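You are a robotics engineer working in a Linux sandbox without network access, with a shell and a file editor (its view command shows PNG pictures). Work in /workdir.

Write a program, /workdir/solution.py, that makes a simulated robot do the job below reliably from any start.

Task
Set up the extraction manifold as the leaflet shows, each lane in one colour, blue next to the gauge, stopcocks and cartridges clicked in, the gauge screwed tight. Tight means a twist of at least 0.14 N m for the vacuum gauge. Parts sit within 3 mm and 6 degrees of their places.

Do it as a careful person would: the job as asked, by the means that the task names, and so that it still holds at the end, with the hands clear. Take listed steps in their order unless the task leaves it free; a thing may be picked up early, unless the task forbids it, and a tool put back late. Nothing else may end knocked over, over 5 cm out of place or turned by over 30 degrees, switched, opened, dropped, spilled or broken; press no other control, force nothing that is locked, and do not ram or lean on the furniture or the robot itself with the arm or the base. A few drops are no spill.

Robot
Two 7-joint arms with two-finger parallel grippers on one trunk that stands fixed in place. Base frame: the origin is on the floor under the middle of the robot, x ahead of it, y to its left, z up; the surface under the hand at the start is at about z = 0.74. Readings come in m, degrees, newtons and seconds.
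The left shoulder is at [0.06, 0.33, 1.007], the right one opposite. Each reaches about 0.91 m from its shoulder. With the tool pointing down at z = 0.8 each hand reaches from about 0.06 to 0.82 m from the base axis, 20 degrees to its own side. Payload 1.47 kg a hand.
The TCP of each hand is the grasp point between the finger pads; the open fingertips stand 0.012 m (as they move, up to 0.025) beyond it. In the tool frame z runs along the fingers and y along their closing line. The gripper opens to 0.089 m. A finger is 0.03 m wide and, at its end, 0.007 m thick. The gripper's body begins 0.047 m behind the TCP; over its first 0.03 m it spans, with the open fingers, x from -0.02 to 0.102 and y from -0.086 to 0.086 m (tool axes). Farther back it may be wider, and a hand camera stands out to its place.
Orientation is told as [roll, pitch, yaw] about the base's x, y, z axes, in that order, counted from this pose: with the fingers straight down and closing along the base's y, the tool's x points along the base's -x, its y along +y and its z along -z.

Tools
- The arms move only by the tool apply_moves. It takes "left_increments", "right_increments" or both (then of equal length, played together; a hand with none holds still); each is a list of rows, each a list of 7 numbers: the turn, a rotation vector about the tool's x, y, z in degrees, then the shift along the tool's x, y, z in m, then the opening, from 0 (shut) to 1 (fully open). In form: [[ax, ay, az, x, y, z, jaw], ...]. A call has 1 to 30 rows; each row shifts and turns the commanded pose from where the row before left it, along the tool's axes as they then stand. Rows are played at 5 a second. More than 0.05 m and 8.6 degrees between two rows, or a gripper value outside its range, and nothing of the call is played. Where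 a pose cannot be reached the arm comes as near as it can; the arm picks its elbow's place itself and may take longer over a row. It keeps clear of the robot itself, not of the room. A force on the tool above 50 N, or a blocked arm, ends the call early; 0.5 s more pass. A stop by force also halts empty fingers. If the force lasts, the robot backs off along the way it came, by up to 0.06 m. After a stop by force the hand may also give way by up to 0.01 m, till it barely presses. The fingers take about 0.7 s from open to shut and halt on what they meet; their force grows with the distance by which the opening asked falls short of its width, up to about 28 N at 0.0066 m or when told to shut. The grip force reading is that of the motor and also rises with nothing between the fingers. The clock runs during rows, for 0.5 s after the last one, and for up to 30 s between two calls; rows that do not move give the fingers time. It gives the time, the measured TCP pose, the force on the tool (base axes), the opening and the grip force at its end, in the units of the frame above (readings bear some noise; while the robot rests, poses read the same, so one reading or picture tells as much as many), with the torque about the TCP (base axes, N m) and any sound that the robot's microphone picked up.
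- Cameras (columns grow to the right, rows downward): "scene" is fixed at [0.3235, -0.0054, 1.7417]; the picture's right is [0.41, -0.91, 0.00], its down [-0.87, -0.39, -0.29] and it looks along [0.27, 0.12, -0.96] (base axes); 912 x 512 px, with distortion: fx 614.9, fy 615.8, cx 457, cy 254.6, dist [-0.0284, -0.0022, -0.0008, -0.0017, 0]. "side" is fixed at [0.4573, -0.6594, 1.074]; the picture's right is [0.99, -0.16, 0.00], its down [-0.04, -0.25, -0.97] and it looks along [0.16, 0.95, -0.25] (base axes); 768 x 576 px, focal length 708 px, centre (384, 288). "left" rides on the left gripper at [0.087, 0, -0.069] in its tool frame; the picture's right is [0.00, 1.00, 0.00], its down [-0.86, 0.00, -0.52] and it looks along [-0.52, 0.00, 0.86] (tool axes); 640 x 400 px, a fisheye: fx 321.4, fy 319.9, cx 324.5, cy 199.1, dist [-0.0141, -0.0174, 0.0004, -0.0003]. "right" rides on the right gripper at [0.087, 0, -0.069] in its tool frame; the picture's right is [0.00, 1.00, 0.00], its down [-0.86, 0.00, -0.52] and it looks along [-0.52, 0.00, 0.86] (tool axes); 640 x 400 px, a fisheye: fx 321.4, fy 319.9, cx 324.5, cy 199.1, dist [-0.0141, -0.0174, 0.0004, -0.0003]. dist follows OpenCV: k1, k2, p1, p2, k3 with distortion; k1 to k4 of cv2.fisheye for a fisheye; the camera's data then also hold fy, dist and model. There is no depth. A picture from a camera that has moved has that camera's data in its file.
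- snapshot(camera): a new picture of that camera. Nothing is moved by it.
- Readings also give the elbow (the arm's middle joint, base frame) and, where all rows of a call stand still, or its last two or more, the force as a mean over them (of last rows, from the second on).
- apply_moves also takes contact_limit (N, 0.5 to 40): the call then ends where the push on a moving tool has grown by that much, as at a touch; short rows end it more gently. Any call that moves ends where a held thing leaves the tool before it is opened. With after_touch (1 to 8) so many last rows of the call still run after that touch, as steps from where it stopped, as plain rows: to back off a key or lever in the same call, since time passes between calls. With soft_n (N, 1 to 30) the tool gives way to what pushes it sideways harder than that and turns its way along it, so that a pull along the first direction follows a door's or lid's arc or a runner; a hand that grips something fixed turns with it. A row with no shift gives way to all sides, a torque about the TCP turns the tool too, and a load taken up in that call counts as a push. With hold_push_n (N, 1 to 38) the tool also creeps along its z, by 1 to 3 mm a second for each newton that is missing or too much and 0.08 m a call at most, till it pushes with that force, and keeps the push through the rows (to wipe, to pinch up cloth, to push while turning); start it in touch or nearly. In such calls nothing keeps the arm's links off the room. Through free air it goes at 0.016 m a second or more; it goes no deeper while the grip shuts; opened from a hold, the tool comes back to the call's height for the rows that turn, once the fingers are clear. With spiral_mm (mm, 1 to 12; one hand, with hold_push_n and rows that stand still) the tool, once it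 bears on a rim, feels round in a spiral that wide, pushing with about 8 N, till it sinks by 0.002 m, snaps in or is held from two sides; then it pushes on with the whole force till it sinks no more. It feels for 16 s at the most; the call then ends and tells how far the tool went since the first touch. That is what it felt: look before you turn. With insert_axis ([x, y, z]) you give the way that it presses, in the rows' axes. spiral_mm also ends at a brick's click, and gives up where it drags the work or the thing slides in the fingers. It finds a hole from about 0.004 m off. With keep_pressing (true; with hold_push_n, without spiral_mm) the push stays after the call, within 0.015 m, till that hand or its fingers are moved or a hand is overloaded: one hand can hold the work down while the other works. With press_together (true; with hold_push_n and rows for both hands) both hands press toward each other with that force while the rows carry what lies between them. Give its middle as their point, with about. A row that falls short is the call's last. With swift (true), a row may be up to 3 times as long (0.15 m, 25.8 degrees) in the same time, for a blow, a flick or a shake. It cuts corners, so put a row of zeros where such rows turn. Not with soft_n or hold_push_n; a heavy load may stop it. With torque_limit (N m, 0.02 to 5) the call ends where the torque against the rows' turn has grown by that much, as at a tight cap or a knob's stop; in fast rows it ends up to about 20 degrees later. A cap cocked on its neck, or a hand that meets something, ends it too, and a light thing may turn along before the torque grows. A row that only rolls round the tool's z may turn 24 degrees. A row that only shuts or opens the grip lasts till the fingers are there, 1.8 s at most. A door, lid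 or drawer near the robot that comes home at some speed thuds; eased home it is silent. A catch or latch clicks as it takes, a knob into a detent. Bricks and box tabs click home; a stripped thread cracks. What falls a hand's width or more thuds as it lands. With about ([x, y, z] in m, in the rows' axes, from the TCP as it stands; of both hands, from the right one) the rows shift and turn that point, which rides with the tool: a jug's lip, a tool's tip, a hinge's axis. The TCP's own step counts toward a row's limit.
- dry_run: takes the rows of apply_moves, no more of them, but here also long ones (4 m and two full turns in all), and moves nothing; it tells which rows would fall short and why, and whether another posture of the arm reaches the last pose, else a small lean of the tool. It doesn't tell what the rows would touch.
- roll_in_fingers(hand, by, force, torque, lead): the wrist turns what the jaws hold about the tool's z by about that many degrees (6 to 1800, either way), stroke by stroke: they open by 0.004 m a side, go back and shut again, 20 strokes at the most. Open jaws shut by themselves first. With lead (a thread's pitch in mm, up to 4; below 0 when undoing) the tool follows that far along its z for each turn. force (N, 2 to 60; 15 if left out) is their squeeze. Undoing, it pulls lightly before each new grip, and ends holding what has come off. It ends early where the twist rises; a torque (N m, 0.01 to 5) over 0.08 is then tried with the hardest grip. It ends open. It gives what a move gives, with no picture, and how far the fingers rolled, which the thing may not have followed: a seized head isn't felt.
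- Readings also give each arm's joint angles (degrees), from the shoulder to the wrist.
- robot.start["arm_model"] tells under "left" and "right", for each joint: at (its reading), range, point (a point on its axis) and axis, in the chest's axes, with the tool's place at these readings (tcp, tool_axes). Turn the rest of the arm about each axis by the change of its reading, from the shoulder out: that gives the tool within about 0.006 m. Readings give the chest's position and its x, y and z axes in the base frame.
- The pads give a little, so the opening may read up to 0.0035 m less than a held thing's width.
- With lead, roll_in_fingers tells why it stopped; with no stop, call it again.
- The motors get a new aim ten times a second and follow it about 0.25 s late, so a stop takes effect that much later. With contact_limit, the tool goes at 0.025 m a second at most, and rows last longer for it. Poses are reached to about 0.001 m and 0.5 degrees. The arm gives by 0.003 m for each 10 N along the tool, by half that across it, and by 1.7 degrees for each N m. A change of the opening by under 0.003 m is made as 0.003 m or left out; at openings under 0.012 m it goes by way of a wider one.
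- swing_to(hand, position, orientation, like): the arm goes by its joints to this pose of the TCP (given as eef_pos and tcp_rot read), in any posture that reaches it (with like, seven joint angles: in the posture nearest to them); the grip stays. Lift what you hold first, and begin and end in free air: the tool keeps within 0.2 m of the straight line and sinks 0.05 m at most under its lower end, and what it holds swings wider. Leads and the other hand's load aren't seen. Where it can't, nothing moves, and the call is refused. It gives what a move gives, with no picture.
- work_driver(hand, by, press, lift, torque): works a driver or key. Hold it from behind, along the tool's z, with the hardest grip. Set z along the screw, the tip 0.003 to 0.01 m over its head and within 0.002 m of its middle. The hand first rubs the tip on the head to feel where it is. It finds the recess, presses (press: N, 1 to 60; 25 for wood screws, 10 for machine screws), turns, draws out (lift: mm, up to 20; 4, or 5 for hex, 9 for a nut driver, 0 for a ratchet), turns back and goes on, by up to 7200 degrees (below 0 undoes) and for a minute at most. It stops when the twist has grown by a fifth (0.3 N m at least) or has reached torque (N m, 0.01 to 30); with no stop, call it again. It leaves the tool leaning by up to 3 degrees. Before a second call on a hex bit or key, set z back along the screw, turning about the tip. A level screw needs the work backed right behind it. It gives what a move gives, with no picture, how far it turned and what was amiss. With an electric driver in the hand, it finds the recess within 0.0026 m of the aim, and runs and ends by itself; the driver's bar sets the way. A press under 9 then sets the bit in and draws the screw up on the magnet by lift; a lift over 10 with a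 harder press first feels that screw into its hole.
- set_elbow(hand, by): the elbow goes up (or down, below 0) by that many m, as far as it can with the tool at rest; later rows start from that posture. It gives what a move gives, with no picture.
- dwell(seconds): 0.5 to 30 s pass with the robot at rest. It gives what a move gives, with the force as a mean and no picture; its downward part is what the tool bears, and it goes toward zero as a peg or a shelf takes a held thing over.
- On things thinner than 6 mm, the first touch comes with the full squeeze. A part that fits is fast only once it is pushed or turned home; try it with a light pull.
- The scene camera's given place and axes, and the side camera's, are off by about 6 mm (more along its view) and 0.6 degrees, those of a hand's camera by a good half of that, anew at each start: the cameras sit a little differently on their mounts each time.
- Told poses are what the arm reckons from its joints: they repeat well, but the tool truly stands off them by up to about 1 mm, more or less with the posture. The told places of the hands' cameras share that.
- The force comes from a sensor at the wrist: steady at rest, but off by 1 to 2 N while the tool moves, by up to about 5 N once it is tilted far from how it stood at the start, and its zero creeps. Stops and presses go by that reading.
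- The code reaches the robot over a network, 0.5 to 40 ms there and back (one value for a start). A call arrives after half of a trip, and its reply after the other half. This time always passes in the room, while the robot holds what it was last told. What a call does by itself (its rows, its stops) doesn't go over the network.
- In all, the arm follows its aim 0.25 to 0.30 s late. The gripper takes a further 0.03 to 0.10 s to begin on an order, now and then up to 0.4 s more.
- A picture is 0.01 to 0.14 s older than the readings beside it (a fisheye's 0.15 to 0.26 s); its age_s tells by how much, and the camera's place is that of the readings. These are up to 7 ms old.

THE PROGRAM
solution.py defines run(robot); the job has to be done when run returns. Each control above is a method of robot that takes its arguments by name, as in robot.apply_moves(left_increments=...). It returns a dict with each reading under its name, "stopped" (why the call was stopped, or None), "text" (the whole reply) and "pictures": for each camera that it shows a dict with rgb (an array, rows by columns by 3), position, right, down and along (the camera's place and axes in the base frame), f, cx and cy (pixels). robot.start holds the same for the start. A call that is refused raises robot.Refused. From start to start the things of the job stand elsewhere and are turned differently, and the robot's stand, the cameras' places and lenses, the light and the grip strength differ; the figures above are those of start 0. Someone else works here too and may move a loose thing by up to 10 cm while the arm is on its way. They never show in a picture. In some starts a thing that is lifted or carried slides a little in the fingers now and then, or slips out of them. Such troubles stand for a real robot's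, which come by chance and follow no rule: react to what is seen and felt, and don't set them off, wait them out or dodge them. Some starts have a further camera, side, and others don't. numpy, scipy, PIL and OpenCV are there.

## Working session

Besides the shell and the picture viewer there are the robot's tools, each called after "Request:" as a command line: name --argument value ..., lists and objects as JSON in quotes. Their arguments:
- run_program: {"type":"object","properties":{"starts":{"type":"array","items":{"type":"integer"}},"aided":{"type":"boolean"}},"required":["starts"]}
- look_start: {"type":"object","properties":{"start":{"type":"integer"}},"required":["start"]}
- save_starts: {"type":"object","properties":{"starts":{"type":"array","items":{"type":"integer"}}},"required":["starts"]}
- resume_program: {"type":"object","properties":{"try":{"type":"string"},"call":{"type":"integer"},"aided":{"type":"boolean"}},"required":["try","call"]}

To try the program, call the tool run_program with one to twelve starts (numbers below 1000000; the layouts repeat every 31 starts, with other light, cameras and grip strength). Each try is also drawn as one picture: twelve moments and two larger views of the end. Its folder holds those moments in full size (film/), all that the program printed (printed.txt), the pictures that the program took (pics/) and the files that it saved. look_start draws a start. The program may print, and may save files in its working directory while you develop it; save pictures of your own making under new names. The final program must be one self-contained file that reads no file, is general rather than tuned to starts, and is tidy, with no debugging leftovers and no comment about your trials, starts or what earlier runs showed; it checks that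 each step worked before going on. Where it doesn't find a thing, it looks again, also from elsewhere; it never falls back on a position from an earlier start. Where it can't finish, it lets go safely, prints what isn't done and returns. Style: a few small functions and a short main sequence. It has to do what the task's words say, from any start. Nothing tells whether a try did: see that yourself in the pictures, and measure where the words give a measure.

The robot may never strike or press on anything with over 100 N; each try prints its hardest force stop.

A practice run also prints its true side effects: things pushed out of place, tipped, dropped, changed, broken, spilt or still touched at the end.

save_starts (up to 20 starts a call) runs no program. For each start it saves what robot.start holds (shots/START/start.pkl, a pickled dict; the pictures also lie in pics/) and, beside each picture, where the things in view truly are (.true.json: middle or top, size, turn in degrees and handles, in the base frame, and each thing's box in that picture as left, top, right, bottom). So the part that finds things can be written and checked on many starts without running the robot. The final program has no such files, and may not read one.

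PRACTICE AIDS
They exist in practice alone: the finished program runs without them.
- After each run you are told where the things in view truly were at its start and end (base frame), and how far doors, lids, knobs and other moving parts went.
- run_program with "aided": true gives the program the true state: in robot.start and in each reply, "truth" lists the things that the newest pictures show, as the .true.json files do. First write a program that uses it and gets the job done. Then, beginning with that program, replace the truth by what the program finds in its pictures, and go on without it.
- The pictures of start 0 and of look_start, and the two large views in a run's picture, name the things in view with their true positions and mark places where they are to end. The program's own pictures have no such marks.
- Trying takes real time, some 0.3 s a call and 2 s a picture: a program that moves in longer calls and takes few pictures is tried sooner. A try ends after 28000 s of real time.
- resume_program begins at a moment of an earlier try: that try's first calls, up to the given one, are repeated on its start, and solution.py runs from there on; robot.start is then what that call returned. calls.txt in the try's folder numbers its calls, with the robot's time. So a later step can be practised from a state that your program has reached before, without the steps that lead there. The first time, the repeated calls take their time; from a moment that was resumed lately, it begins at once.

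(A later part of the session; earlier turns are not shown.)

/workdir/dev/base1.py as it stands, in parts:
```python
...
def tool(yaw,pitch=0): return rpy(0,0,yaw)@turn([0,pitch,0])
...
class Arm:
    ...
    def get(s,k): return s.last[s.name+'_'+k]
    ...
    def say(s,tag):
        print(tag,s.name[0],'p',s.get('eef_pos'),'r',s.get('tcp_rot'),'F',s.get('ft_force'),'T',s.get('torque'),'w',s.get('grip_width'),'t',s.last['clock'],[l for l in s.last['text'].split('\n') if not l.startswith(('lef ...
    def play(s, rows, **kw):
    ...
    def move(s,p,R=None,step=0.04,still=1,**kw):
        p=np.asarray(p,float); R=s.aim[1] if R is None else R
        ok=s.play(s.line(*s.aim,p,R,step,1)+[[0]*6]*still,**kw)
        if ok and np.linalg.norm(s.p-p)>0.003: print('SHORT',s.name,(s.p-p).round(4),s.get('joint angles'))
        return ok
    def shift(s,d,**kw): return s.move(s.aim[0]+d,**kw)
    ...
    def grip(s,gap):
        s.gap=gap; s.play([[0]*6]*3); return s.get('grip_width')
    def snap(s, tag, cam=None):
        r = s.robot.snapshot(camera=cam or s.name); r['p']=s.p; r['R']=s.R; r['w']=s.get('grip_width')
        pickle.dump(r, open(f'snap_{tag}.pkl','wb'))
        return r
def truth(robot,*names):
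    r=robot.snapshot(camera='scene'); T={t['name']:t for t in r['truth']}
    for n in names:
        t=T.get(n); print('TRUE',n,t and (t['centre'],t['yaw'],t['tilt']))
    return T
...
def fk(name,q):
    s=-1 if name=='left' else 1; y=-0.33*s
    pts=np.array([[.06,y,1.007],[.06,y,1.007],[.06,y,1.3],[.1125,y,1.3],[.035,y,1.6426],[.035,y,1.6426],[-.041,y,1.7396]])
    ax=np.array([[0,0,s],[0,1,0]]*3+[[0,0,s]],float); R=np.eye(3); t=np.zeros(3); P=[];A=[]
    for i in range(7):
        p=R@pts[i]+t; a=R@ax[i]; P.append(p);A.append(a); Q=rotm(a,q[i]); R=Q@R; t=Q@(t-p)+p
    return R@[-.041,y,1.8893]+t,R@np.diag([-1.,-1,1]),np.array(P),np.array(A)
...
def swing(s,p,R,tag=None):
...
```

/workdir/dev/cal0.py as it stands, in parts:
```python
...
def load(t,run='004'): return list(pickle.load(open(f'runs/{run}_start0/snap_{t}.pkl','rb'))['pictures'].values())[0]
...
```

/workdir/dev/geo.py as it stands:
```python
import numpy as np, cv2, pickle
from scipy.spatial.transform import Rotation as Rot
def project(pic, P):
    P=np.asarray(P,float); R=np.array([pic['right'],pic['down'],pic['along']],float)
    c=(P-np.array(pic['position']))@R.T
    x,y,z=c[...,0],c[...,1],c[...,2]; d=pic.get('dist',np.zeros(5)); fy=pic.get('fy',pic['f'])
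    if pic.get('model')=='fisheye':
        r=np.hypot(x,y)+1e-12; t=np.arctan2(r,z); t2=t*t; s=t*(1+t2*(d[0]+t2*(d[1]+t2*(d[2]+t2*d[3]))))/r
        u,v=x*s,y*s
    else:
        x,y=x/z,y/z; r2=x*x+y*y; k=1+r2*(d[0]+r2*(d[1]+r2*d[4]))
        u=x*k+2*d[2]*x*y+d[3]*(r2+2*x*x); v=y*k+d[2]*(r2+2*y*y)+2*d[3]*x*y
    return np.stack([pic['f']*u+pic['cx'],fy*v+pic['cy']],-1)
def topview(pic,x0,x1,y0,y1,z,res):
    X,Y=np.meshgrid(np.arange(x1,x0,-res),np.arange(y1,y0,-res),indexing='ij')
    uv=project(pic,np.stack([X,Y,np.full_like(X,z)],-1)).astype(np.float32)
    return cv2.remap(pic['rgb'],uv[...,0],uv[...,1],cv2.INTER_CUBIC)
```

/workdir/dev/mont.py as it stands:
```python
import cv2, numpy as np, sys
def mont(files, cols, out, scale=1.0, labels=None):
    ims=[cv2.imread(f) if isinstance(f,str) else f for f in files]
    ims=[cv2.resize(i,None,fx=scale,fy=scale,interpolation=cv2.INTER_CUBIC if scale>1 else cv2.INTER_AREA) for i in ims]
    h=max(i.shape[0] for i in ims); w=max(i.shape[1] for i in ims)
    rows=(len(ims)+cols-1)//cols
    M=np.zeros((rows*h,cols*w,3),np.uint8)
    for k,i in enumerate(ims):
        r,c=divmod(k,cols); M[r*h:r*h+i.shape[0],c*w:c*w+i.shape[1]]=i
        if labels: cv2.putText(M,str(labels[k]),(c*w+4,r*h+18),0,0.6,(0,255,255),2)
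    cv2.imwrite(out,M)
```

View /workdir/view/a.png

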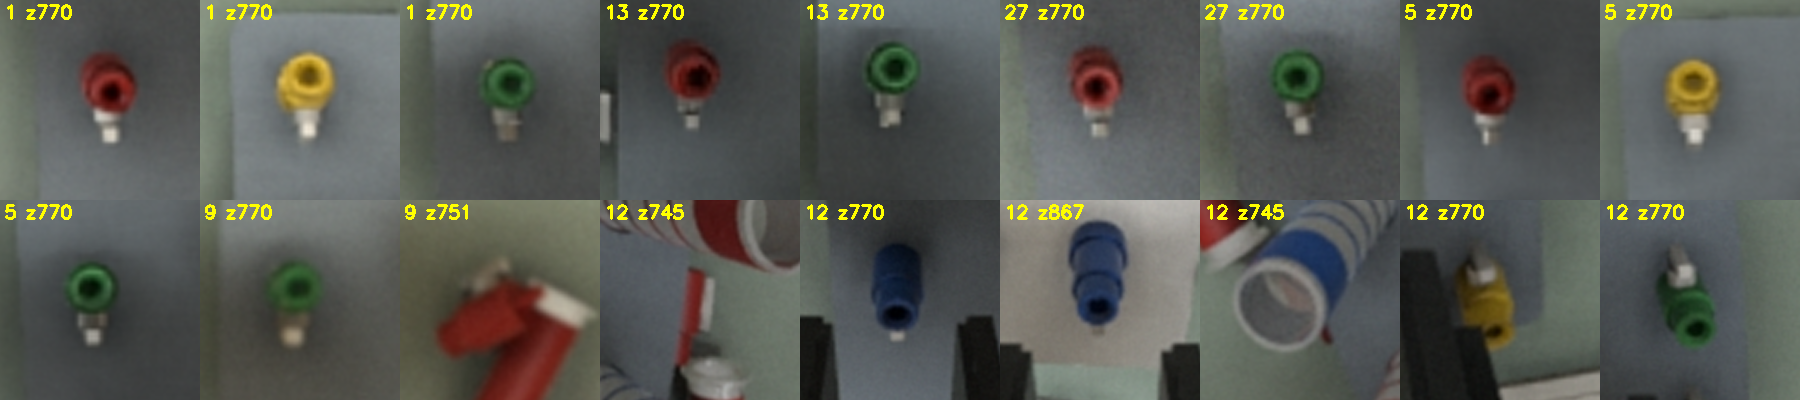

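```bash
cd /workdir && python3 - <<'EOF'
import pickle,numpy as np
np.set_printoptions(precision=4,suppress=True,linewidth=160)
for s in (0,7):
  d=pickle.load(open(f'shots/{s}/start.pkl','rb'))
  for n in ('left','right'):
    m=d['arm_model'][n]
    print(n,m['range'],m['at'])
print(m['point'],m['axis'],m['tcp'],m['tool_axes'])
print({k:v for k,v in d['pictures']['left'].items() if k!='rgb'})
print({k:v for k,v in d['pictures']['scene'].items() if k!='rgb'})
EOF
cat dev/kin.py; cat dev/m2.py dev/m3.py
```

```text
left [[-175.0, 175.0], [-116.0, 118.0], [-175.0, 175.0], [-3.0, 181.0], [-175.0, 175.0], [-95.0, 178.0], [-175.0, 175.0]] [35.77, -25.39, -15.45, 120.44, -6.6, 84.15, -157.53]
right [[-175.0, 175.0], [-116.0, 118.0], [-175.0, 175.0], [-3.0, 181.0], [-175.0, 175.0], [-95.0, 178.0], [-175.0, 175.0]] [83.21, -20.19, -50.22, 118.36, -15.92, 75.33, -141.13]
left [[-175.0, 175.0], [-116.0, 118.0], [-175.0, 175.0], [-3.0, 181.0], [-175.0, 175.0], [-95.0, 178.0], [-175.0, 175.0]] [40.41, -11.26, -12.99, 116.09, -2.65, 74.78, -151.62]
right [[-175.0, 175.0], [-116.0, 118.0], [-175.0, 175.0], [-3.0, 181.0], [-175.0, 175.0], [-95.0, 178.0], [-175.0, 175.0]] [65.61, -39.36, -25.91, 120.96, -16.21, 95.28, -136.47]
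[[0.06, -0.33, 0.0], [0.06, -0.33, 0.0], [-0.0167, -0.4993, 0.2265], [0.0192, -0.4755, 0.2565], [0.2765, -0.261, 0.3619], [0.2765, -0.261, 0.3619], [0.3317, -0.2088, 0.2649]] [[0.0, 0.0, 1.0], [-0.9108, 0.4129, 0.0], [-0.2619, -0.5777, 0.7731], [-0.6797, 0.6791, 0.2771], [0.7222, 0.6856, 0.0915], [-0.6884, 0.7253, -0.0009], [0.0002, -0.0011, -1.0]] [0.3317, -0.2089, 0.1151] [[-1.0, 0.0005, -0.0002], [0.0005, 1.0, -0.0011], [0.0002, -0.0011, -1.0]]
{'position': array([0.3531, 0.1436, 1.1125]), 'right': array([-0.0016,  1.    , -0.0006]), 'down': array([0.8543, 0.0017, 0.5198]), 'along': array([ 0.5198,  0.0003, -0.8543]), 'f': 321.4, 'cx': 324.5, 'cy': 199.1, 'fy': 319.9, 'dist': array([-0.0141, -0.0174,  0.0004, -0.0003]), 'model': 'fisheye', 'age_s': 0.24}
{'position': array([ 0.2524, -0.0471,  2.1189]), 'right': array([ 0.1345, -0.9909,  0.    ]), 'down': array([-0.9581, -0.1301, -0.255 ]), 'along': array([ 0.2527,  0.0343, -0.9669]), 'f': 668.2, 'cx': 457.0, 'cy': 254.6, 'fy': 669.1, 'dist': array([-0.0284, -0.0022, -0.0008, -0.0017,  0.    ]), 'model': 'radial', 'age_s': 0.032}
import numpy as np
from scipy.spatial.transform import Rotation as Rot
def rotvec(w):
    t=np.linalg.norm(w)
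    if t<1e-12: return np.eye(3)
    k=w/t; K=np.array([[0,-k[2],k[1]],[k[2],0,-k[0]],[-k[1],k[0],0]])
    return np.eye(3)+np.sin(t)*K+(1-np.cos(t))*K@K
class Chain:
    def __init__(s,start,name):
        m=start['arm_model'][name]; s.at=np.radians(m['at']); s.lim=np.radians(m['range'])
        C=np.array(start['chest axes']).T; o=np.array(start['chest position'])
        s.pt=np.array(m['point'])@C.T+o; ax=np.array(m['axis'])@C.T; s.ax=ax/np.linalg.norm(ax,axis=1)[:,None]
        s.tcp=C@m['tcp']+o; s.R=Rot.from_matrix(C@np.array(m['tool_axes']).T).as_matrix()
    def fk(s,q):
        R=np.eye(3); t=np.zeros(3); P=[];A=[]
        for i in range(7):
            p=R@s.pt[i]+t; a=R@s.ax[i]; P.append(p);A.append(a)
            Q=rotvec(a*(q[i]-s.at[i])); R=Q@R; t=Q@(t-p)+p
        return R@s.tcp+t,R@s.R,np.array(P),np.array(A)
    def ik(s,p,R,q,it=60,ref=None):
        q=np.array(q,float)
        for _ in range(it):
            x,Q,P,A=s.fk(q)
            e=np.r_[p-x,0.3*Rot.from_matrix(R@Q.T).as_rotvec()]
            if np.linalg.norm(e)<2e-4: return q
            J=np.vstack([np.cross(A,x-P).T,0.3*A.T])
            dq=J.T@np.linalg.solve(J@J.T+1e-4*np.eye(6),e)
            q=np.clip(q+dq*min(1,0.4/np.abs(dq).max()),s.lim[:,0]+0.05,s.lim[:,1]-0.05)
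        return None
from m1 import *
C=['blue','green','yellow','red']; S=[0.074,0.0355,-0.0355,-0.074]
def calib(tags,run,c0,yaw,z):
    obs=[]; o,u,v=frame((*c0,z),yaw)
    for i,c in enumerate(C):
        for t in tags:
            pic=load(t,run); r=ring(pic,c,o+S[i]*u)
            if r and r[2]<0.00025: obs.append((pic,i,project(pic,r[0])))
    def f(x):
        o,u,v=frame(x[6:9],x[9])
        return np.r_[np.concatenate([project(corr(p,x),o+S[i]*u)-uv for p,i,uv in obs]),x[:3]/0.003*0.3,x[3:6]/0.006*0.3,(x[8]-z)/0.0005*0.3]
    r=least_squares(f,np.r_[np.zeros(6),o,yaw],x_scale=1e-3)
    print(len(obs),np.round(r.x[:3]*1000,2),np.round(np.degrees(r.x[3:6]),2),r.x[6:].round(4),np.std(r.fun))
    return r.x
if __name__=='__main__':
    xr=calib(['u0','u1','u2','u3'],'005',(0.459,0.121),-45,0.790); np.save('dev/cal_right0.npy',xr[:6])
    xl=calib(['t0','t1','t2','t3','t4'],'005',(0.459,0.121),-45,0.790)
    o,u,v=frame((xl[6],xl[7],0.74),xl[9]); ims=[]
    L=lambda t: corr(load(t,'005'),xl)
    ims.append(ortho(L('t1'),o+0.095*Z,u,v,(-0.11,0.15),(-0.06,0.06),0.0003))
    ims.append(ortho(L('t1'),o,u,v,(-0.11,0.15),(-0.06,0.06),0.0003))
    ims.append(ortho(L('t2'),o,u,-Z,(0.03,0.16),(-0.12,-0.03),0.00015,0.005))
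    ims.append(ortho(L('t3'),o+0.111*Z,u,v,(0.06,0.19),(-0.045,0.045),0.00015,0.005))
    ims.append(cv2.resize(load('t3','005')['rgb'][...,::-1],None,fx=1.35,fy=1.35))
    ims.append(cv2.resize(load('b','005')['rgb'][...,::-1],None,fx=1.35,fy=1.35))
    A=np.vstack([np.hstack(ims[:2])[:,:1728],np.hstack(ims[2:4])[:,:1728],np.hstack(ims[4:])]); cv2.imwrite('view/a.png',A)
import cal0, m2
from m2 import *
CAM=np.array([[0,1,0],[-0.8557,0,-0.5175],[-0.5175,0,0.8557]]).T
def load2(t,run,useaxes=False):
    d=pickle.load(open(f'runs/{run}_start0/snap_{t}.pkl','rb')); pic=dict(list(d['pictures'].values())[0])
    pic['position']=d['p']+d['R']@[0.087,0,-0.069]
    if not useaxes: pic['right'],pic['down'],pic['along']=(d['R']@CAM).T
    return pic
if __name__=='__main__':
  for ua in (True,False):
    m2.load=lambda t,r: load2(t,r,ua)
    xr=calib(['u0','u1','u2','u3'],'005',(0.459,0.121),-45,0.790); np.save('dev/cal_right0.npy',xr[:6])
    xl=calib(['t0','t1','t2','t3','t4'],'005',(0.459,0.121),-45,0.790)
```

```bash
cd /workdir && cat > dev/ik2.py <<'EOF'
import numpy as np
from scipy.spatial.transform import Rotation as Rot
UP=np.array([0,0,1.0])
def heading(a):
    a=np.radians(a); return np.stack([np.cos(a),np.sin(a),0*a],-1)
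def wrap(a): return (a+180)%360-180
def euler(axes,*angles): return Rot.from_euler(axes,np.stack(np.broadcast_arrays(*angles),-1),degrees=True).as_matrix()
def ik(side,p,R,branch):
    """side +1 left, -1 right"""
    v=p-0.2467*R[:,:,2]-[0.06,0.33*side,1.007]; w=v
    for _ in range(15):
        az=np.degrees(np.arctan2(w[:,1],w[:,0])); r=np.hypot(w[:,0],w[:,1])
        bend=np.arccos(np.clip((r*r+w[:,2]**2-0.2977**2-0.3513**2)/(2*0.2977*0.3513),-1,1))
        q2=np.degrees(np.arctan2(r,w[:,2])-np.arctan2(0.3513*np.sin(bend),0.2977+0.3513*np.cos(bend)))-10.16
        q4=np.degrees(bend)+22.91
        F=euler('ZY',az,q2+q4)
        e=F[:,:,2]-R[:,:,2]*np.sum(F[:,:,2]*R[:,:,2],-1)[:,None]
        new=v-branch*0.076*e/(np.linalg.norm(e,axis=-1)[:,None]+1e-9); err=np.linalg.norm(new-w,axis=-1); w=0.3*w+0.7*new
    M=F.transpose(0,2,1)@R*[-1,-1,1]
    q5=np.degrees(np.arctan2(branch*M[:,1,2],branch*M[:,0,2])); q6=branch*np.degrees(np.arccos(np.clip(M[:,2,2],-1,1))); q7=np.degrees(np.arctan2(branch*M[:,2,1],-branch*M[:,2,0]))
    q=np.stack([-side*az,q2,0*az,q4,-side*q5,q6,-side*q7],-1)
    ok=(err<0.001)&(q4>40)&(q4<170)&(np.abs(q5)<168)&(q6>-88)&(np.abs(q6)>12)&(q6<150)&(np.abs(q7)<168)
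    return q,ok,w+[0.06,0.33*side,1.007]
def hand(a,n,beta):
    b=np.radians(beta); z=-np.cos(b)*a+np.sin(b)*n; x=np.sin(b)*a+np.cos(b)*n
    return np.stack([x,np.cross(z,x),z],-1)
if __name__=='__main__':
    import sys; sys.path.insert(0,'dev'); import base1
    np.set_printoptions(precision=3,suppress=True,linewidth=160)
    rng=np.random.default_rng(0)
    for name,side in (('left',1),('right',-1)):
        q=rng.uniform([-60,0,0,50,-120,20,-160],[60,60,0,140,120,100,160],(5,7)); q[3:,5]*=-0.8
        for qq in q:
            p,R=base1.fk(name,np.radians(qq))[:2]; o=ik(side,p[None],R[None],np.sign(qq[5])); print(np.abs(o[0][0]-qq).max().round(2),o[1],end=' ')
    print()
    for P in ((0.46,0.12),(0.40,0.0),(0.36,0.10),(0.5,0.2)):
      for az in (0,20,45,70,90,110):
        R=hand(UP,heading(az),90)[None]; p=np.array([[*P,0.872]])-0.019*R[:,:,2]
        print(P,az,*['| %s %s w%s'%(o[1][0],o[0][0].round(0),o[2][0].round(2)) for o in (ik(-1,p,R,1),ik(-1,p,R,-1))])
EOF
python3 dev/ik2.py
```

```text
0.05 [ True] 0.02 [ True] 0.02 [ True] 0.02 [ True] 0.03 [ True] 0.01 [ True] 0.01 [ True] 0.01 [ True] 0.06 [ True] 0.06 [ True] 
(0.46, 0.12) 0 | True [  72.   36.    0.  117. -106.   82.  155.] w[0.19 0.09 0.94] | True [ 74.  65.   0.  91.  76. -84. -23.] w[0.19 0.15 0.8 ]
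(0.46, 0.12) 20 | True [  65.   28.    0.  132. -133.   76.  165.] w[0.22 0.01 0.95] | True [ 68.  56.   0. 116.  48. -85.  -6.] w[0.21 0.04 0.8 ]
(0.46, 0.12) 45 | False [  51.   24.    0.  140. -174.   74.  178.] w[ 0.27 -0.07  0.95] | False [ 51.  53.   0. 128.   6. -91.   0.] w[ 0.27 -0.07  0.8 ]
(0.46, 0.12) 70 | False [  35.   26.    0.  135.  143.   75. -169.] w[ 0.36 -0.12  0.95] | True [ 33.  55.   0. 121. -38. -87.   2.] w[ 0.37 -0.13  0.8 ]
(0.46, 0.12) 90 | True [  26.   33.    0.  123.  114.   80. -158.] w[ 0.43 -0.15  0.94] | True [ 24.  61.   0. 101. -67. -83.  16.] w[ 0.48 -0.15  0.8 ]
(0.46, 0.12) 110 | True [  22.   44.    0.  104.   92.   89. -148.] w[ 0.51 -0.14  0.94] | False [ 22.  77.   0.  63. -88. -89.  41.] w[ 0.6  -0.11  0.81]
(0.4, 0.0) 0 | True [  77.   22.    0.  143. -103.   87.  166.] w[ 0.13 -0.02  0.95] | False [ 77.  53.   0. 128.  77. -90.   1.] w[ 0.13 -0.    0.8 ]
(0.4, 0.0) 20 | False [  68.   15.    0.  157. -132.   85.  174.] w[ 0.15 -0.1   0.95] | False [  67.   51.    0.  144.   48. -101.   12.] w[ 0.16 -0.11  0.8 ]
(0.4, 0.0) 45 | False [  43.   11.    0.  165.  178.   86. -180.] w[ 0.21 -0.19  0.95] | False [  43.   53.    0.  149.   -2. -112.   -1.] w[ 0.21 -0.19  0.8 ]
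(0.4, 0.0) 70 | False [  19.   15.    0.  156.  129.   85. -174.] w[ 0.3  -0.25  0.95] | False [ 20.  51.   0. 143. -51. -99. -11.] w[ 0.3  -0.24  0.8 ]
(0.4, 0.0) 90 | True [  11.   23.    0.  142.  101.   87. -165.] w[ 0.38 -0.27  0.95] | False [ 11.  54.   0. 126. -79. -90.   0.] w[ 0.4  -0.27  0.8 ]
(0.4, 0.0) 110 | True [  10.   33.    0.  124.   81.   94. -157.] w[ 0.46 -0.26  0.94] | False [ 11.  61.   0. 101. -99. -93.  18.] w[ 0.51 -0.24  0.8 ]
(0.36, 0.1) 0 | True [ 85.  32.   0. 126. -95.  88. 157.] w[0.09 0.07 0.94] | False [ 86.  61.   0. 103.  86. -89. -17.] w[0.09 0.12 0.8 ]
(0.36, 0.1) 20 | True [  80.   23.    0.  142. -119.   82.  167.] w[ 0.12 -0.01  0.95] | False [ 82.  54.   0. 127.  62. -90.   0.] w[0.11 0.01 0.8 ]
(0.36, 0.1) 45 | False [  64.   16.    0.  154. -160.   81.  177.] w[ 0.18 -0.09  0.95] | False [  64.   52.    0.  141.   19. -102.    4.] w[ 0.18 -0.09  0.8 ]
(0.36, 0.1) 70 | False [  42.   17.    0.  153.  152.   81. -175.] w[ 0.26 -0.15  0.95] | False [  42.   52.    0.  139.  -28. -100.   -5.] w[ 0.26 -0.15  0.8 ]
(0.36, 0.1) 90 | True [  30.   23.    0.  142.  119.   82. -167.] w[ 0.34 -0.17  0.95] | False [ 29.  53.   0. 127. -61. -90.  -0.] w[ 0.36 -0.17  0.8 ]
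(0.36, 0.1) 110 | True [  25.   32.    0.  126.   95.   88. -158.] w[ 0.42 -0.16  0.94] | False [ 25.  60.   0. 103. -86. -89.  16.] w[ 0.47 -0.14  0.8 ]
(0.5, 0.2) 0 | True [  70.   48.    0.   96. -106.   79.  145.] w[0.23 0.16 0.93] | True [ 74.  87.   0.  41.  80. -77. -51.] w[0.23 0.26 0.82]
(0.5, 0.2) 20 | True [  64.   39.    0.  112. -132.   69.  159.] w[0.26 0.08 0.94] | True [ 68.  65.   0.  91.  51. -75. -18.] w[0.24 0.13 0.8 ]
(0.5, 0.2) 45 | False [  53.   33.    0.  121. -171.   64.  176.] w[0.32 0.01 0.95] | True [ 54.  59.   0. 109.   9. -78.  -2.] w[0.31 0.01 0.8 ]
(0.5, 0.2) 70 | True [  41.   35.    0.  117.  148.   66. -166.] w[ 0.39 -0.04  0.95] | True [ 37.  61.   0. 102. -34. -76.   9.] w[ 0.42 -0.05  0.8 ]
(0.5, 0.2) 90 | True [  33.   42.    0.  106.  119.   73. -152.] w[ 0.46 -0.07  0.94] | True [ 29.  71.   0.  76. -65. -75.  30.] w[ 0.54 -0.07  0.81]
(0.5, 0.2) 110 | True [  29.   54.    0.   85.   96.   84. -139.] w[ 0.54 -0.07  0.93] | False [ 27.  94.   0.  23. -87. -84.  63.] w[ 0.65 -0.03  0.84]
```

```bash
cd /workdir && cat > dev/ik3.py <<'EOF'
import numpy as np
from scipy.spatial.transform import Rotation as Rot
from ik2 import UP,heading,wrap,euler,hand
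def zyz(M):
    return np.degrees([np.arctan2(M[:,1,2],M[:,0,2]),np.arccos(np.clip(M[:,2,2],-1,1)),np.arctan2(M[:,2,1],-M[:,2,0])])
def ik(side,p,R,swivel=0):
    z=R[:,:,2]; v=p-0.2467*z-[0.06,0.33*side,1.007]; w=v
    for _ in range(15):
        d=np.linalg.norm(w,axis=-1)
        bend=np.arccos(np.clip((d*d-0.2977**2-0.3513**2)/(2*0.2977*0.3513),-1,1))
        q2=np.degrees(np.arccos(w[:,2]/d)-np.arctan2(0.3513*np.sin(bend),0.2977+0.3513*np.cos(bend)))-10.16
        q4=np.degrees(bend)+22.91
        U=Rot.from_rotvec(-side*swivel*w/d[:,None],degrees=True).as_matrix()@euler('ZY',np.degrees(np.arctan2(w[:,1],w[:,0])),q2)
        F=U@euler('ZY',0,q4)
        e=F[:,:,2]-z*np.sum(F[:,:,2]*z,-1)[:,None]
        new=v-0.076*e/(np.linalg.norm(e,axis=-1)[:,None]+1e-9); err=np.linalg.norm(new-w,axis=-1); w=0.3*w+0.7*new
    q=np.stack([*zyz(U),q4,*zyz(F.transpose(0,2,1)@R*[-1,-1,1])],-1)*([-side,1]*3+[-side])
    ok=(err<0.001)&(q4>40)&(np.abs(q).max(-1)<165)&(q[:,5]>15)
    return q,ok,w+[0.06,0.33*side,1.007],U@[0.0525,0,0.293]+[0.06,0.33*side,1.007]
if __name__=='__main__':
    np.set_printoptions(precision=3,suppress=True,linewidth=190)
    for P in ((0.46,0.12),(0.42,0.0)):
      for az in (0,20,45,70,90,110):
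        R=hand(UP,heading(az),90)[None]; p=np.array([[*P,0.872]])-0.019*R[:,:,2]
        print(P,az,*['| %d %s w%s e%s'%(o[1][0],o[0][0].round(0),o[2][0].round(2),o[3][0].round(2)) for o in (ik(-1,p,R,30),ik(-1,p,R,60))])
EOF
python3 dev/ik3.py
```

```text
(0.46, 0.12) 0 | 1 [  33.   46.   43.  119. -125.  105.  146.] w[0.19 0.08 0.93] e[ 0.24 -0.17  1.18] | 1 [  14.   69.   65.  122. -151.  123.  128.] w[0.19 0.06 0.92] e[ 0.32 -0.22  1.09]
(0.46, 0.12) 20 | 1 [  16.   41.   48.  135. -149.   94.  147.] w[ 0.22 -0.01  0.94] e[ 0.26 -0.23  1.21] | 0 [  -5.   67.   66.  137. -171.  104.  124.] w[ 0.23 -0.03  0.91] e[ 0.34 -0.31  1.1 ]
(0.46, 0.12) 45 | 0 [ -6.  39.  51. 140. 174.  74. 152.] w[ 0.3  -0.09  0.94] e[ 0.27 -0.31  1.21] | 1 [-26.  66.  66. 139. 164.  68. 126.] w[ 0.32 -0.11  0.92] e[ 0.33 -0.41  1.11]
(0.46, 0.12) 70 | 0 [-15.  41.  49. 132. 134.  56. 172.] w[ 0.38 -0.13  0.95] e[ 0.28 -0.35  1.21] | 1 [-33.  67.  68. 128. 130.  35. 152.] w[ 0.4  -0.14  0.94] e[ 0.32 -0.44  1.11]
(0.46, 0.12) 90 | 1 [ -14.   45.   45.  121.  100.   55. -165.] w[ 0.44 -0.15  0.95] e[ 0.29 -0.35  1.19] | 0 [ -32.   67.   68.  121.   84.   30. -166.] w[ 0.44 -0.15  0.95] e[ 0.32 -0.44  1.1 ]
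(0.46, 0.12) 110 | 1 [  -9.   52.   39.  105.   72.   66. -145.] w[ 0.51 -0.14  0.93] e[ 0.32 -0.34  1.16] | 1 [ -27.   72.   64.  107.   45.   46. -133.] w[ 0.5  -0.15  0.92] e[ 0.34 -0.42  1.08]
(0.42, 0.0) 0 | 1 [  18.   37.   54.  144. -122.  111.  156.] w[ 0.15 -0.03  0.94] e[ 0.24 -0.23  1.22] | 1 [  -1.   64.   69.  148. -148.  132.  137.] w[ 0.15 -0.05  0.93] e[ 0.33 -0.29  1.12]
(0.42, 0.0) 20 | 1 [  -5.   34.   60.  159. -153.  102.  153.] w[ 0.18 -0.12  0.94] e[ 0.25 -0.3   1.24] | 0 [ -24.   62.   66.  160. -179.  109.  127.] w[ 0.19 -0.15  0.92] e[ 0.32 -0.4   1.13]
(0.42, 0.0) 45 | 1 [-35.  33.  61. 161. 159.  78. 154.] w[ 0.26 -0.21  0.94] e[ 0.24 -0.4   1.24] | 1 [-53.  62.  66. 158. 150.  64. 129.] w[ 0.27 -0.23  0.92] e[ 0.26 -0.52  1.12]
(0.42, 0.0) 70 | 0 [-44.  35.  58. 150. 118.  60. 174.] w[ 0.34 -0.25  0.95] e[ 0.23 -0.43  1.23] | 1 [-60.  63.  72. 147. 114.  34. 161.] w[ 0.35 -0.26  0.94] e[ 0.24 -0.54  1.12]
(0.42, 0.0) 90 | 1 [ -40.   39.   52.  138.   87.   60. -165.] w[ 0.4  -0.27  0.95] e[ 0.25 -0.43  1.21] | 1 [ -58.   64.   71.  139.   68.   34. -159.] w[ 0.39 -0.27  0.94] e[ 0.25 -0.53  1.12]
(0.42, 0.0) 110 | 1 [ -31.   45.   44.  122.   62.   71. -148.] w[ 0.47 -0.26  0.94] e[ 0.28 -0.42  1.19] | 1 [ -50.   68.   66.  125.   36.   51. -133.] w[ 0.46 -0.27  0.92] e[ 0.28 -0.51  1.1 ]
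```

```bash
cd /workdir && python3 - <<'EOF'
import pickle,sys,cv2,numpy as np,glob
sys.path.insert(0,'dev')
from mont import mont
from geo import topview
ims=[]
for s in (28,12):
    d=pickle.load(open(f'shots/{s}/start.pkl','rb'))
    for c in ('scene','right'):
        ims.append(topview(d['pictures'][c],0.35,0.92,-0.42,0.08,0.747,0.001)[...,::-1].copy())
mont(ims,4,'view/a.png',0.95)
EOF
```

```text
(no output)
```

View /workdir/view/a.png

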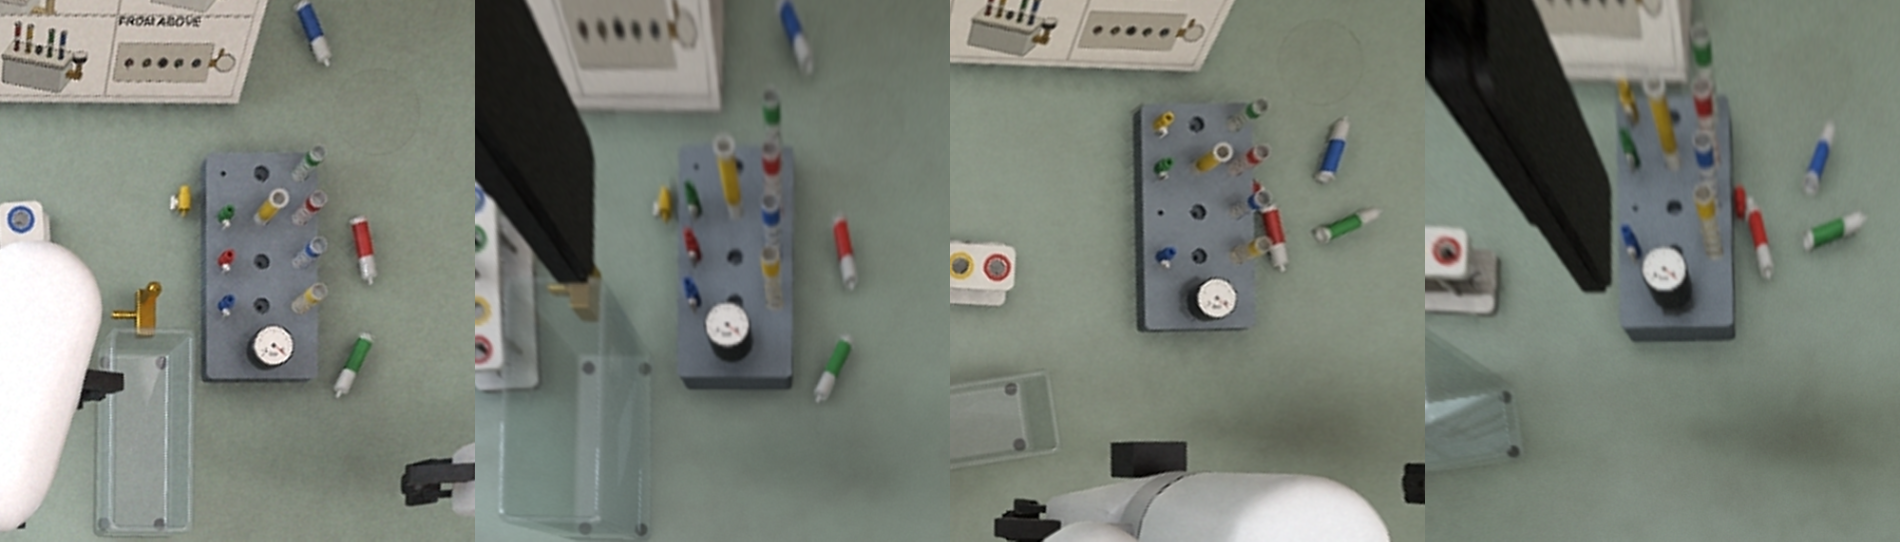

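```bash
cd /workdir && cat > dev/e8.py <<'EOF'
def euler(axes,*angles): return Rot.from_euler(axes,np.stack(np.broadcast_arrays(*angles),-1),degrees=True).as_matrix()
def zyz(M):
    return np.degrees([np.arctan2(M[:,1,2],M[:,0,2]),np.arccos(np.clip(M[:,2,2],-1,1)),np.arctan2(M[:,2,1],-M[:,2,0])])
def ik3(side,p,R,swivel=0):
    z=R[:,:,2]; v=p-0.2467*z-[0.06,0.33*side,1.007]; w=v
    for _ in range(15):
        d=np.linalg.norm(w,axis=-1)
        bend=np.arccos(np.clip((d*d-0.2977**2-0.3513**2)/(2*0.2977*0.3513),-1,1))
        q2=np.degrees(np.arccos(w[:,2]/d)-np.arctan2(0.3513*np.sin(bend),0.2977+0.3513*np.cos(bend)))-10.16
        q4=np.degrees(bend)+22.91
        U=Rot.from_rotvec(-side*swivel*w/d[:,None],degrees=True).as_matrix()@euler('ZY',np.degrees(np.arctan2(w[:,1],w[:,0])),q2)
        F=U@euler('ZY',0,q4)
        e=F[:,:,2]-z*np.sum(F[:,:,2]*z,-1)[:,None]
        new=v-0.076*e/(np.linalg.norm(e,axis=-1)[:,None]+1e-9); err=np.linalg.norm(new-w,axis=-1); w=0.3*w+0.7*new
    q=np.stack([*zyz(U),q4,*zyz(F.transpose(0,2,1)@R*[-1,-1,1])],-1)*([-side,1]*3+[-side])
    ok=(err<0.001)&(q4>33)&(np.abs(q).max(-1)<168)&(q[:,5]>15)
    return q,ok
def ik(name,p,R):
    for sw in (0,20,40,60):
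        q,ok=ik3(1 if name=='left' else -1,p[None],R[None],sw)
        if ok[0]: return q[0]
def hand(a,n,beta):
    b=np.radians(beta); z=-np.cos(b)*a+np.sin(b)*n; x=np.sin(b)*a+np.cos(b)*n
    return np.stack([x,np.cross(z,x),z],-1)
def brief(A,tag):
    print(tag,A.get('eef_pos'),A.get('tcp_rot'),'F',A.get('ft_force'),'T',A.get('torque'),'w',A.get('grip_width'),'t',A.last['clock'],[l[:70] for l in A.last['text'].split('\n') if not l.startswith(('left','right','chest','clock'))])
Arm.say=brief
def push(A,tag,f,**kw):
    A.play([[0]*6]*8,hold_push_n=f,insert_axis=(A.R.T@-UP).tolist(),**kw); A.say(tag)
def leave(A,gap,d):
    A.grip(gap); A.play([[0,0,0,*(A.R.T@d/4)]]*4+[[0]*6]*2); A.aim=(A.p,A.R)
def run(robot):
    L, R = Arm(robot,'left'), Arm(robot,'right')
    L.swing([0.33,0.66,1.0],tool(180)); R.swing([0.33,-0.66,1.0],tool(180))
    T=truth(robot); C=lambda n: np.array([*T[n]['centre'][:2],0])
    ty=T['manifold tank']['yaw']; u=heading(ty); c=C('manifold tank')-0.0245*u
    ly=T['manifold lid']['yaw']; d=wrap(ty-ly); y0=min((ly+k*180 for k in range(-3,4)),key=lambda y:max(abs(y-170),abs(y+d-170)))
    L.gap=0.036; L.swing(C('manifold lid')+UP*0.87,tool(y0)); L.move(C('manifold lid')+UP*0.806); L.grip(0); L.shift(UP*0.13)
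    L.swing(c+UP*0.935,tool(y0+d)); L.move(c+UP*0.90); L.move(c+UP*0.883,contact_limit=4,step=0.005); L.say('lid'); L.grip(0.04); L.shift(UP*0.08); L.swing([0.33,0.66,1.0],tool(180))
    T=truth(robot,'manifold lid','manifold tank'); c=C('manifold lid'); u=heading(T['manifold lid']['yaw'])
    # yellow stopcock: lengthwise relocation
    p=C('yellow stopcock')+[0,0.006,0]; R.gap=0.044
    R.swing(p+UP*0.86,tool(-92)); R.move(p+UP*0.80); R.move(p+UP*0.76,contact_limit=2); R.say('table'); R.grip(0); R.say('len'); z=R.p[2]; R.shift(UP*0.09); R.snap('lenheld')
    p=np.array([0.40,-0.27,0]); R.swing(p+UP*0.86,tool(-92)); R.move(p+UP*(z+0.0005)); R.grip(0.044); R.shift(UP*0.05); R.grip(0.06)
    T=truth(robot,'yellow stopcock'); p=C('yellow stopcock')
    for k,y in enumerate((-90,-180,-270,-20)): R.swing(p+0.045*heading(y)+UP*0.772,tool(y),'ys%d'%k)
    R.shift(UP*0.05); p=C('green cartridge'); R.swing(p+0.05*heading(-116)+UP*0.84,tool(-116)); R.swing(p+0.05*heading(-116)+UP*0.79,tool(-116),'gc0'); R.shift(UP*0.11)
    # green stopcock standing
    t=T['green stopcock']; p=C('green stopcock')-0.0035*heading(t['yaw']-90); q=c+0.0355*u; R.gap=0.024
    R.swing(p+UP*0.87,tool(180)); R.move(p+UP*0.83); R.snap('gs_a'); R.move(p+UP*0.793); R.grip(0); R.say('sgrip'); R.shift(UP*0.14)
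    R.swing(q+UP*0.935,tool(-130)); R.move(q+UP*0.905,still=2); R.snap('gs_c'); R.move(q+UP*0.88,contact_limit=2,step=0.005); R.say('stouch'); truth(robot,'green stopcock')
    if R.p[2]>0.8945: push(R,'spiral',8,spiral_mm=3); truth(robot,'green stopcock')
    z=R.p[2]; at=R.p; leave(R,0.024,UP*0.04); R.snap('gs_d'); truth(robot,'green stopcock')
    R.swing(at+UP*0.03,tool(-130)); R.move(at); R.grip(0); R.say('regrip'); R.play([[0,0,-4,0,0,0]]*5+[[0]*6]); R.say('turned'); truth(robot,'green stopcock')
    for f in (6,10,14,18,24):
        R.move(R.aim[0]-UP*0.004,contact_limit=4.5); R.say('step')
        if 'heard' in R.last['text']: break
    if 'heard' not in R.last['text']: push(R,'p22',22)
    truth(robot,'green stopcock'); R.play([[0,0,-4,0,0,0]]*5+[[0]*6],torque_limit=0.12); R.say('turned2'); truth(robot,'green stopcock')
    leave(R,0.024,UP*0.06); R.snap('gs_f'); T=truth(robot,'green stopcock','manifold lid'); c=C('manifold lid'); u=heading(T['manifold lid']['yaw'])
    # lying parts
    for name,a,lane,h,gap,ztip in (('green cartridge',-heading(154),0.0355,0.006,0.03,0.880+0.034),('yellow stopcock',-heading(178),-0.0355,0.006,0.03,0.856+0.0145)):
        p=C(name)+h*a; G=hand(a,-UP,90); R.gap=gap
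        R.swing(p+UP*0.93,G); R.move(p+UP*0.80,still=2); R.snap(name[0]+'_pre'); R.move(p+UP*0.76,contact_limit=2); R.say('table'); R.grip(0); R.say('grip'); R.shift(UP*0.22); R.snap(name[0]+'_held'); truth(robot,name)
        n=heading(90); G=hand(UP,n,90); w=R.get('grip_width')
        q=c+lane*u-n*(0.0255-(0.0065 if 'stop' in name else 0.008))
        if 'stop' in name: q=q+G[:,1]*(w/2-0.0065)*np.sign(hand(a,-UP,90)[:,1]@[0,1,0])
        R.swing(q+UP*1.0,G); R.move(q+UP*(ztip+0.02),still=2); R.snap(name[0]+'_hover'); R.say('hover'); print(R.get('joint angles')); truth(robot,name)
        R.move(q+UP*(ztip-0.005),contact_limit=2,step=0.005); R.say('touch'); truth(robot,name)
        push(R,'spiral',20,spiral_mm=3); truth(robot,name); R.snap(name[0]+'_in')
        leave(R,w+0.007,-n*0.05+UP*0.003); R.snap(name[0]+'_out'); truth(robot,name); R.shift(UP*0.1)
EOF
cat dev/base1.py dev/e8.py > solution.py
```

```text
(no output)
```

Request:
run_program --starts '[28]' --aided true

```text
start 28: the program ran to its end; ended at 174 s after 123 calls; force stops 1, the hardest at 55 N; side effects: none; picture: runs/010_start28/film.png
truly, at the start (base frame, m): manifold tank middle [0.478, -0.064, 0.795], turned -1.0 degrees; tube rack middle [0.607, 0.054, 0.778], turned 3.0 degrees; manifold lid middle [0.559, 0.273, 0.768], turned -38.0 degrees; red collection tube middle [0.688, -0.235, 0.78], turned 90.0 degrees; yellow collection tube middle [0.596, -0.235, 0.78], turned 90.0 degrees; green collection tube middle [0.734, -0.235, 0.78], turned 90.0 degrees; blue collection tube middle [0.642, -0.235, 0.78], turned 90.0 degrees; red stopcock middle [0.638, -0.155, 0.77], turned -90.0 degrees; red cartridge middle [0.657, -0.308, 0.748], turned -168.0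 degrees; yellow stopcock middle [0.71, -0.114, 0.745], turned 88.0 degrees; yellow cartridge middle [0.688, -0.195, 0.781], turned 90.0 degrees; green stopcock middle [0.684, -0.155, 0.77], turned -90.0 degrees; green cartridge middle [0.535, -0.295, 0.748], turned 154.0 degrees; blue stopcock middle [0.592, -0.155, 0.77], turned -90.0 degrees; blue cartridge middle [0.887, -0.256, 0.748], turned -156.0 degrees; vacuum gauge middle [0.546, -0.195, 0.78], turned -90.0 degrees
truly, at the end (base frame, m): manifold tank middle [0.478, -0.064, 0.795], turned -1.0 degrees; tube rack middle [0.607, 0.054, 0.778], turned 3.0 degrees; manifold lid middle [0.456, -0.063, 0.848], turned -1.0 degrees; red collection tube middle [0.671, -0.262, 0.78], turned 85.0 degrees; yellow collection tube middle [0.58, -0.249, 0.78], turned 83.0 degrees; green collection tube middle [0.716, -0.268, 0.78], turned 83.0 degrees; blue collection tube middle [0.625, -0.255, 0.78], turned 82.0 degrees; red stopcock middle [0.632, -0.175, 0.77], turned -98.0 degrees; red cartridge middle [0.657, -0.308, 0.748], turned -168.0 degrees; yellow stopcock middle [0.403, -0.117, 0.745], turned 81.0 degrees; yellow cartridge middle [0.676, -0.222, 0.781], turned 85.0 degrees; green stopcock middle [0.489, -0.066, 0.866], turned -29.0 degrees; green cartridge middle [0.421, -0.191, 0.748], turned 82.0 degrees; blue stopcock middle [0.587, -0.169, 0.77], turned -98.0 degrees; blue cartridge middle [0.887, -0.256, 0.748], turned -156.0 degrees; vacuum gauge middle [0.535, -0.202, 0.78], turned -98.0 degrees
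())
refused None it found no way there; nothing moved
hover [0.4909, -0.082, 0.9342] [-0.1, 0.0, 154.0] F [0.1, -0.2, -0.3] T [0.03, 0.02, -0.01] w 0.0127 t 135.6 ['stops so far: 1, the hardest at 55 N']
[26.4, 7.0, 3.6, 114.1, -0.4, 58.8, 56.2]
TRUE green cartridge ([0.485, -0.079, 0.908], 166.0, 88)
touch [0.491, -0.0822, 0.9099] [-0.1, -0.1, 154.0] F [0.1, -0.7, 0.8] T [0.1, 0.05, 0.0] w 0.0125 t 137.8 ['stops so far: 1, the hardest at 55 N', 'stopped in row 7 (right hand): the force on the tool changed by as muc']
TRUE green cartridge ([0.485, -0.079, 0.883], -95.0, 90)
spiral [0.4956, -0.0843, 0.9115] [-1.3, -1.9, 154.0] F [0.0, -0.6, 1.6] T [0.02, 0.12, 0.02] w 0.0047 t 144.4 ['the right tool went since the first touch: [0.0032, -0.0025, 0.0021]', 'stops so far: 1, the hardest at 55 N', 'stopped in row 8 (right hand): it sank and bears again, or is held fro']
TRUE green cartridge ([0.488, -0.08, 0.881], 51.0, 95)
TRUE green cartridge ([0.421, -0.191, 0.748], 82.0, 89)
None r clock 152.7 [-0.1  0.1  0.2] [-0.1  0.1  0.2] dq [ 5.  2. -5. -0. -3.  1.  3.] 
table [0.4154, -0.3038, 0.7649] [-0.1, 0.1, 178.0] F [-0.7, -0.2, 0.8] T [0.03, -0.02, -0.02] w 0.0299 t 156.9 ['stops so far: 1, the hardest at 55 N', 'stopped in row 3 (right hand): the force on the tool changed by as muc']
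grip [0.4155, -0.3039, 0.7652] [-0.1, 0.0, 178.0] F [-0.1, -0.8, 1.2] T [0.02, 0.02, 0.01] w 0.0127 t 158.5 ['stops so far: 1, the hardest at 55 N']
TRUE yellow stopcock ([0.405, -0.303, 0.97], -92.0, 88)
refused None it found no way there; nothing moved
hover [0.4198, -0.0826, 0.8907] [-0.3, 0.0, 178.0] F [0.4, -0.4, -0.2] T [0.06, 0.06, -0.01] w 0.0127 t 163.2 ['stops so far: 1, the hardest at 55 N']
[-101.3, 1.0, 135.8, 131.2, -0.6, 49.3, 36.9]
TRUE yellow stopcock ([0.409, -0.081, 0.876], -92.0, 88)
touch [0.4202, -0.0823, 0.8832] [-0.3, 0.0, 178.0] F [-0.3, -0.2, 0.7] T [0.02, 0.03, 0.0] w 0.0127 t 164.6 ['stops so far: 1, the hardest at 55 N', 'stopped in row 4 (right hand): the force on the tool changed by as muc']
TRUE yellow stopcock ([0.41, -0.081, 0.868], -92.0, 88)
spiral [0.4198, -0.0852, 0.8752] [-0.1, -0.2, 178.0] F [0.4, 0.1, 0.1] T [-0.01, 0.04, 0.0] w 0.0127 t 169.6 ['the right tool went since the first touch: [-0.0006, -0.0031, -0.0077]', 'stops so far: 1, the hardest at 55 N', 'stopped in row 8 (right hand): it sank and bears again, or is held fro']
TRUE yellow stopcock ([0.409, -0.084, 0.86], -92.0, 88)
TRUE yellow stopcock ([0.403, -0.117, 0.745], 81.0, 90)
```

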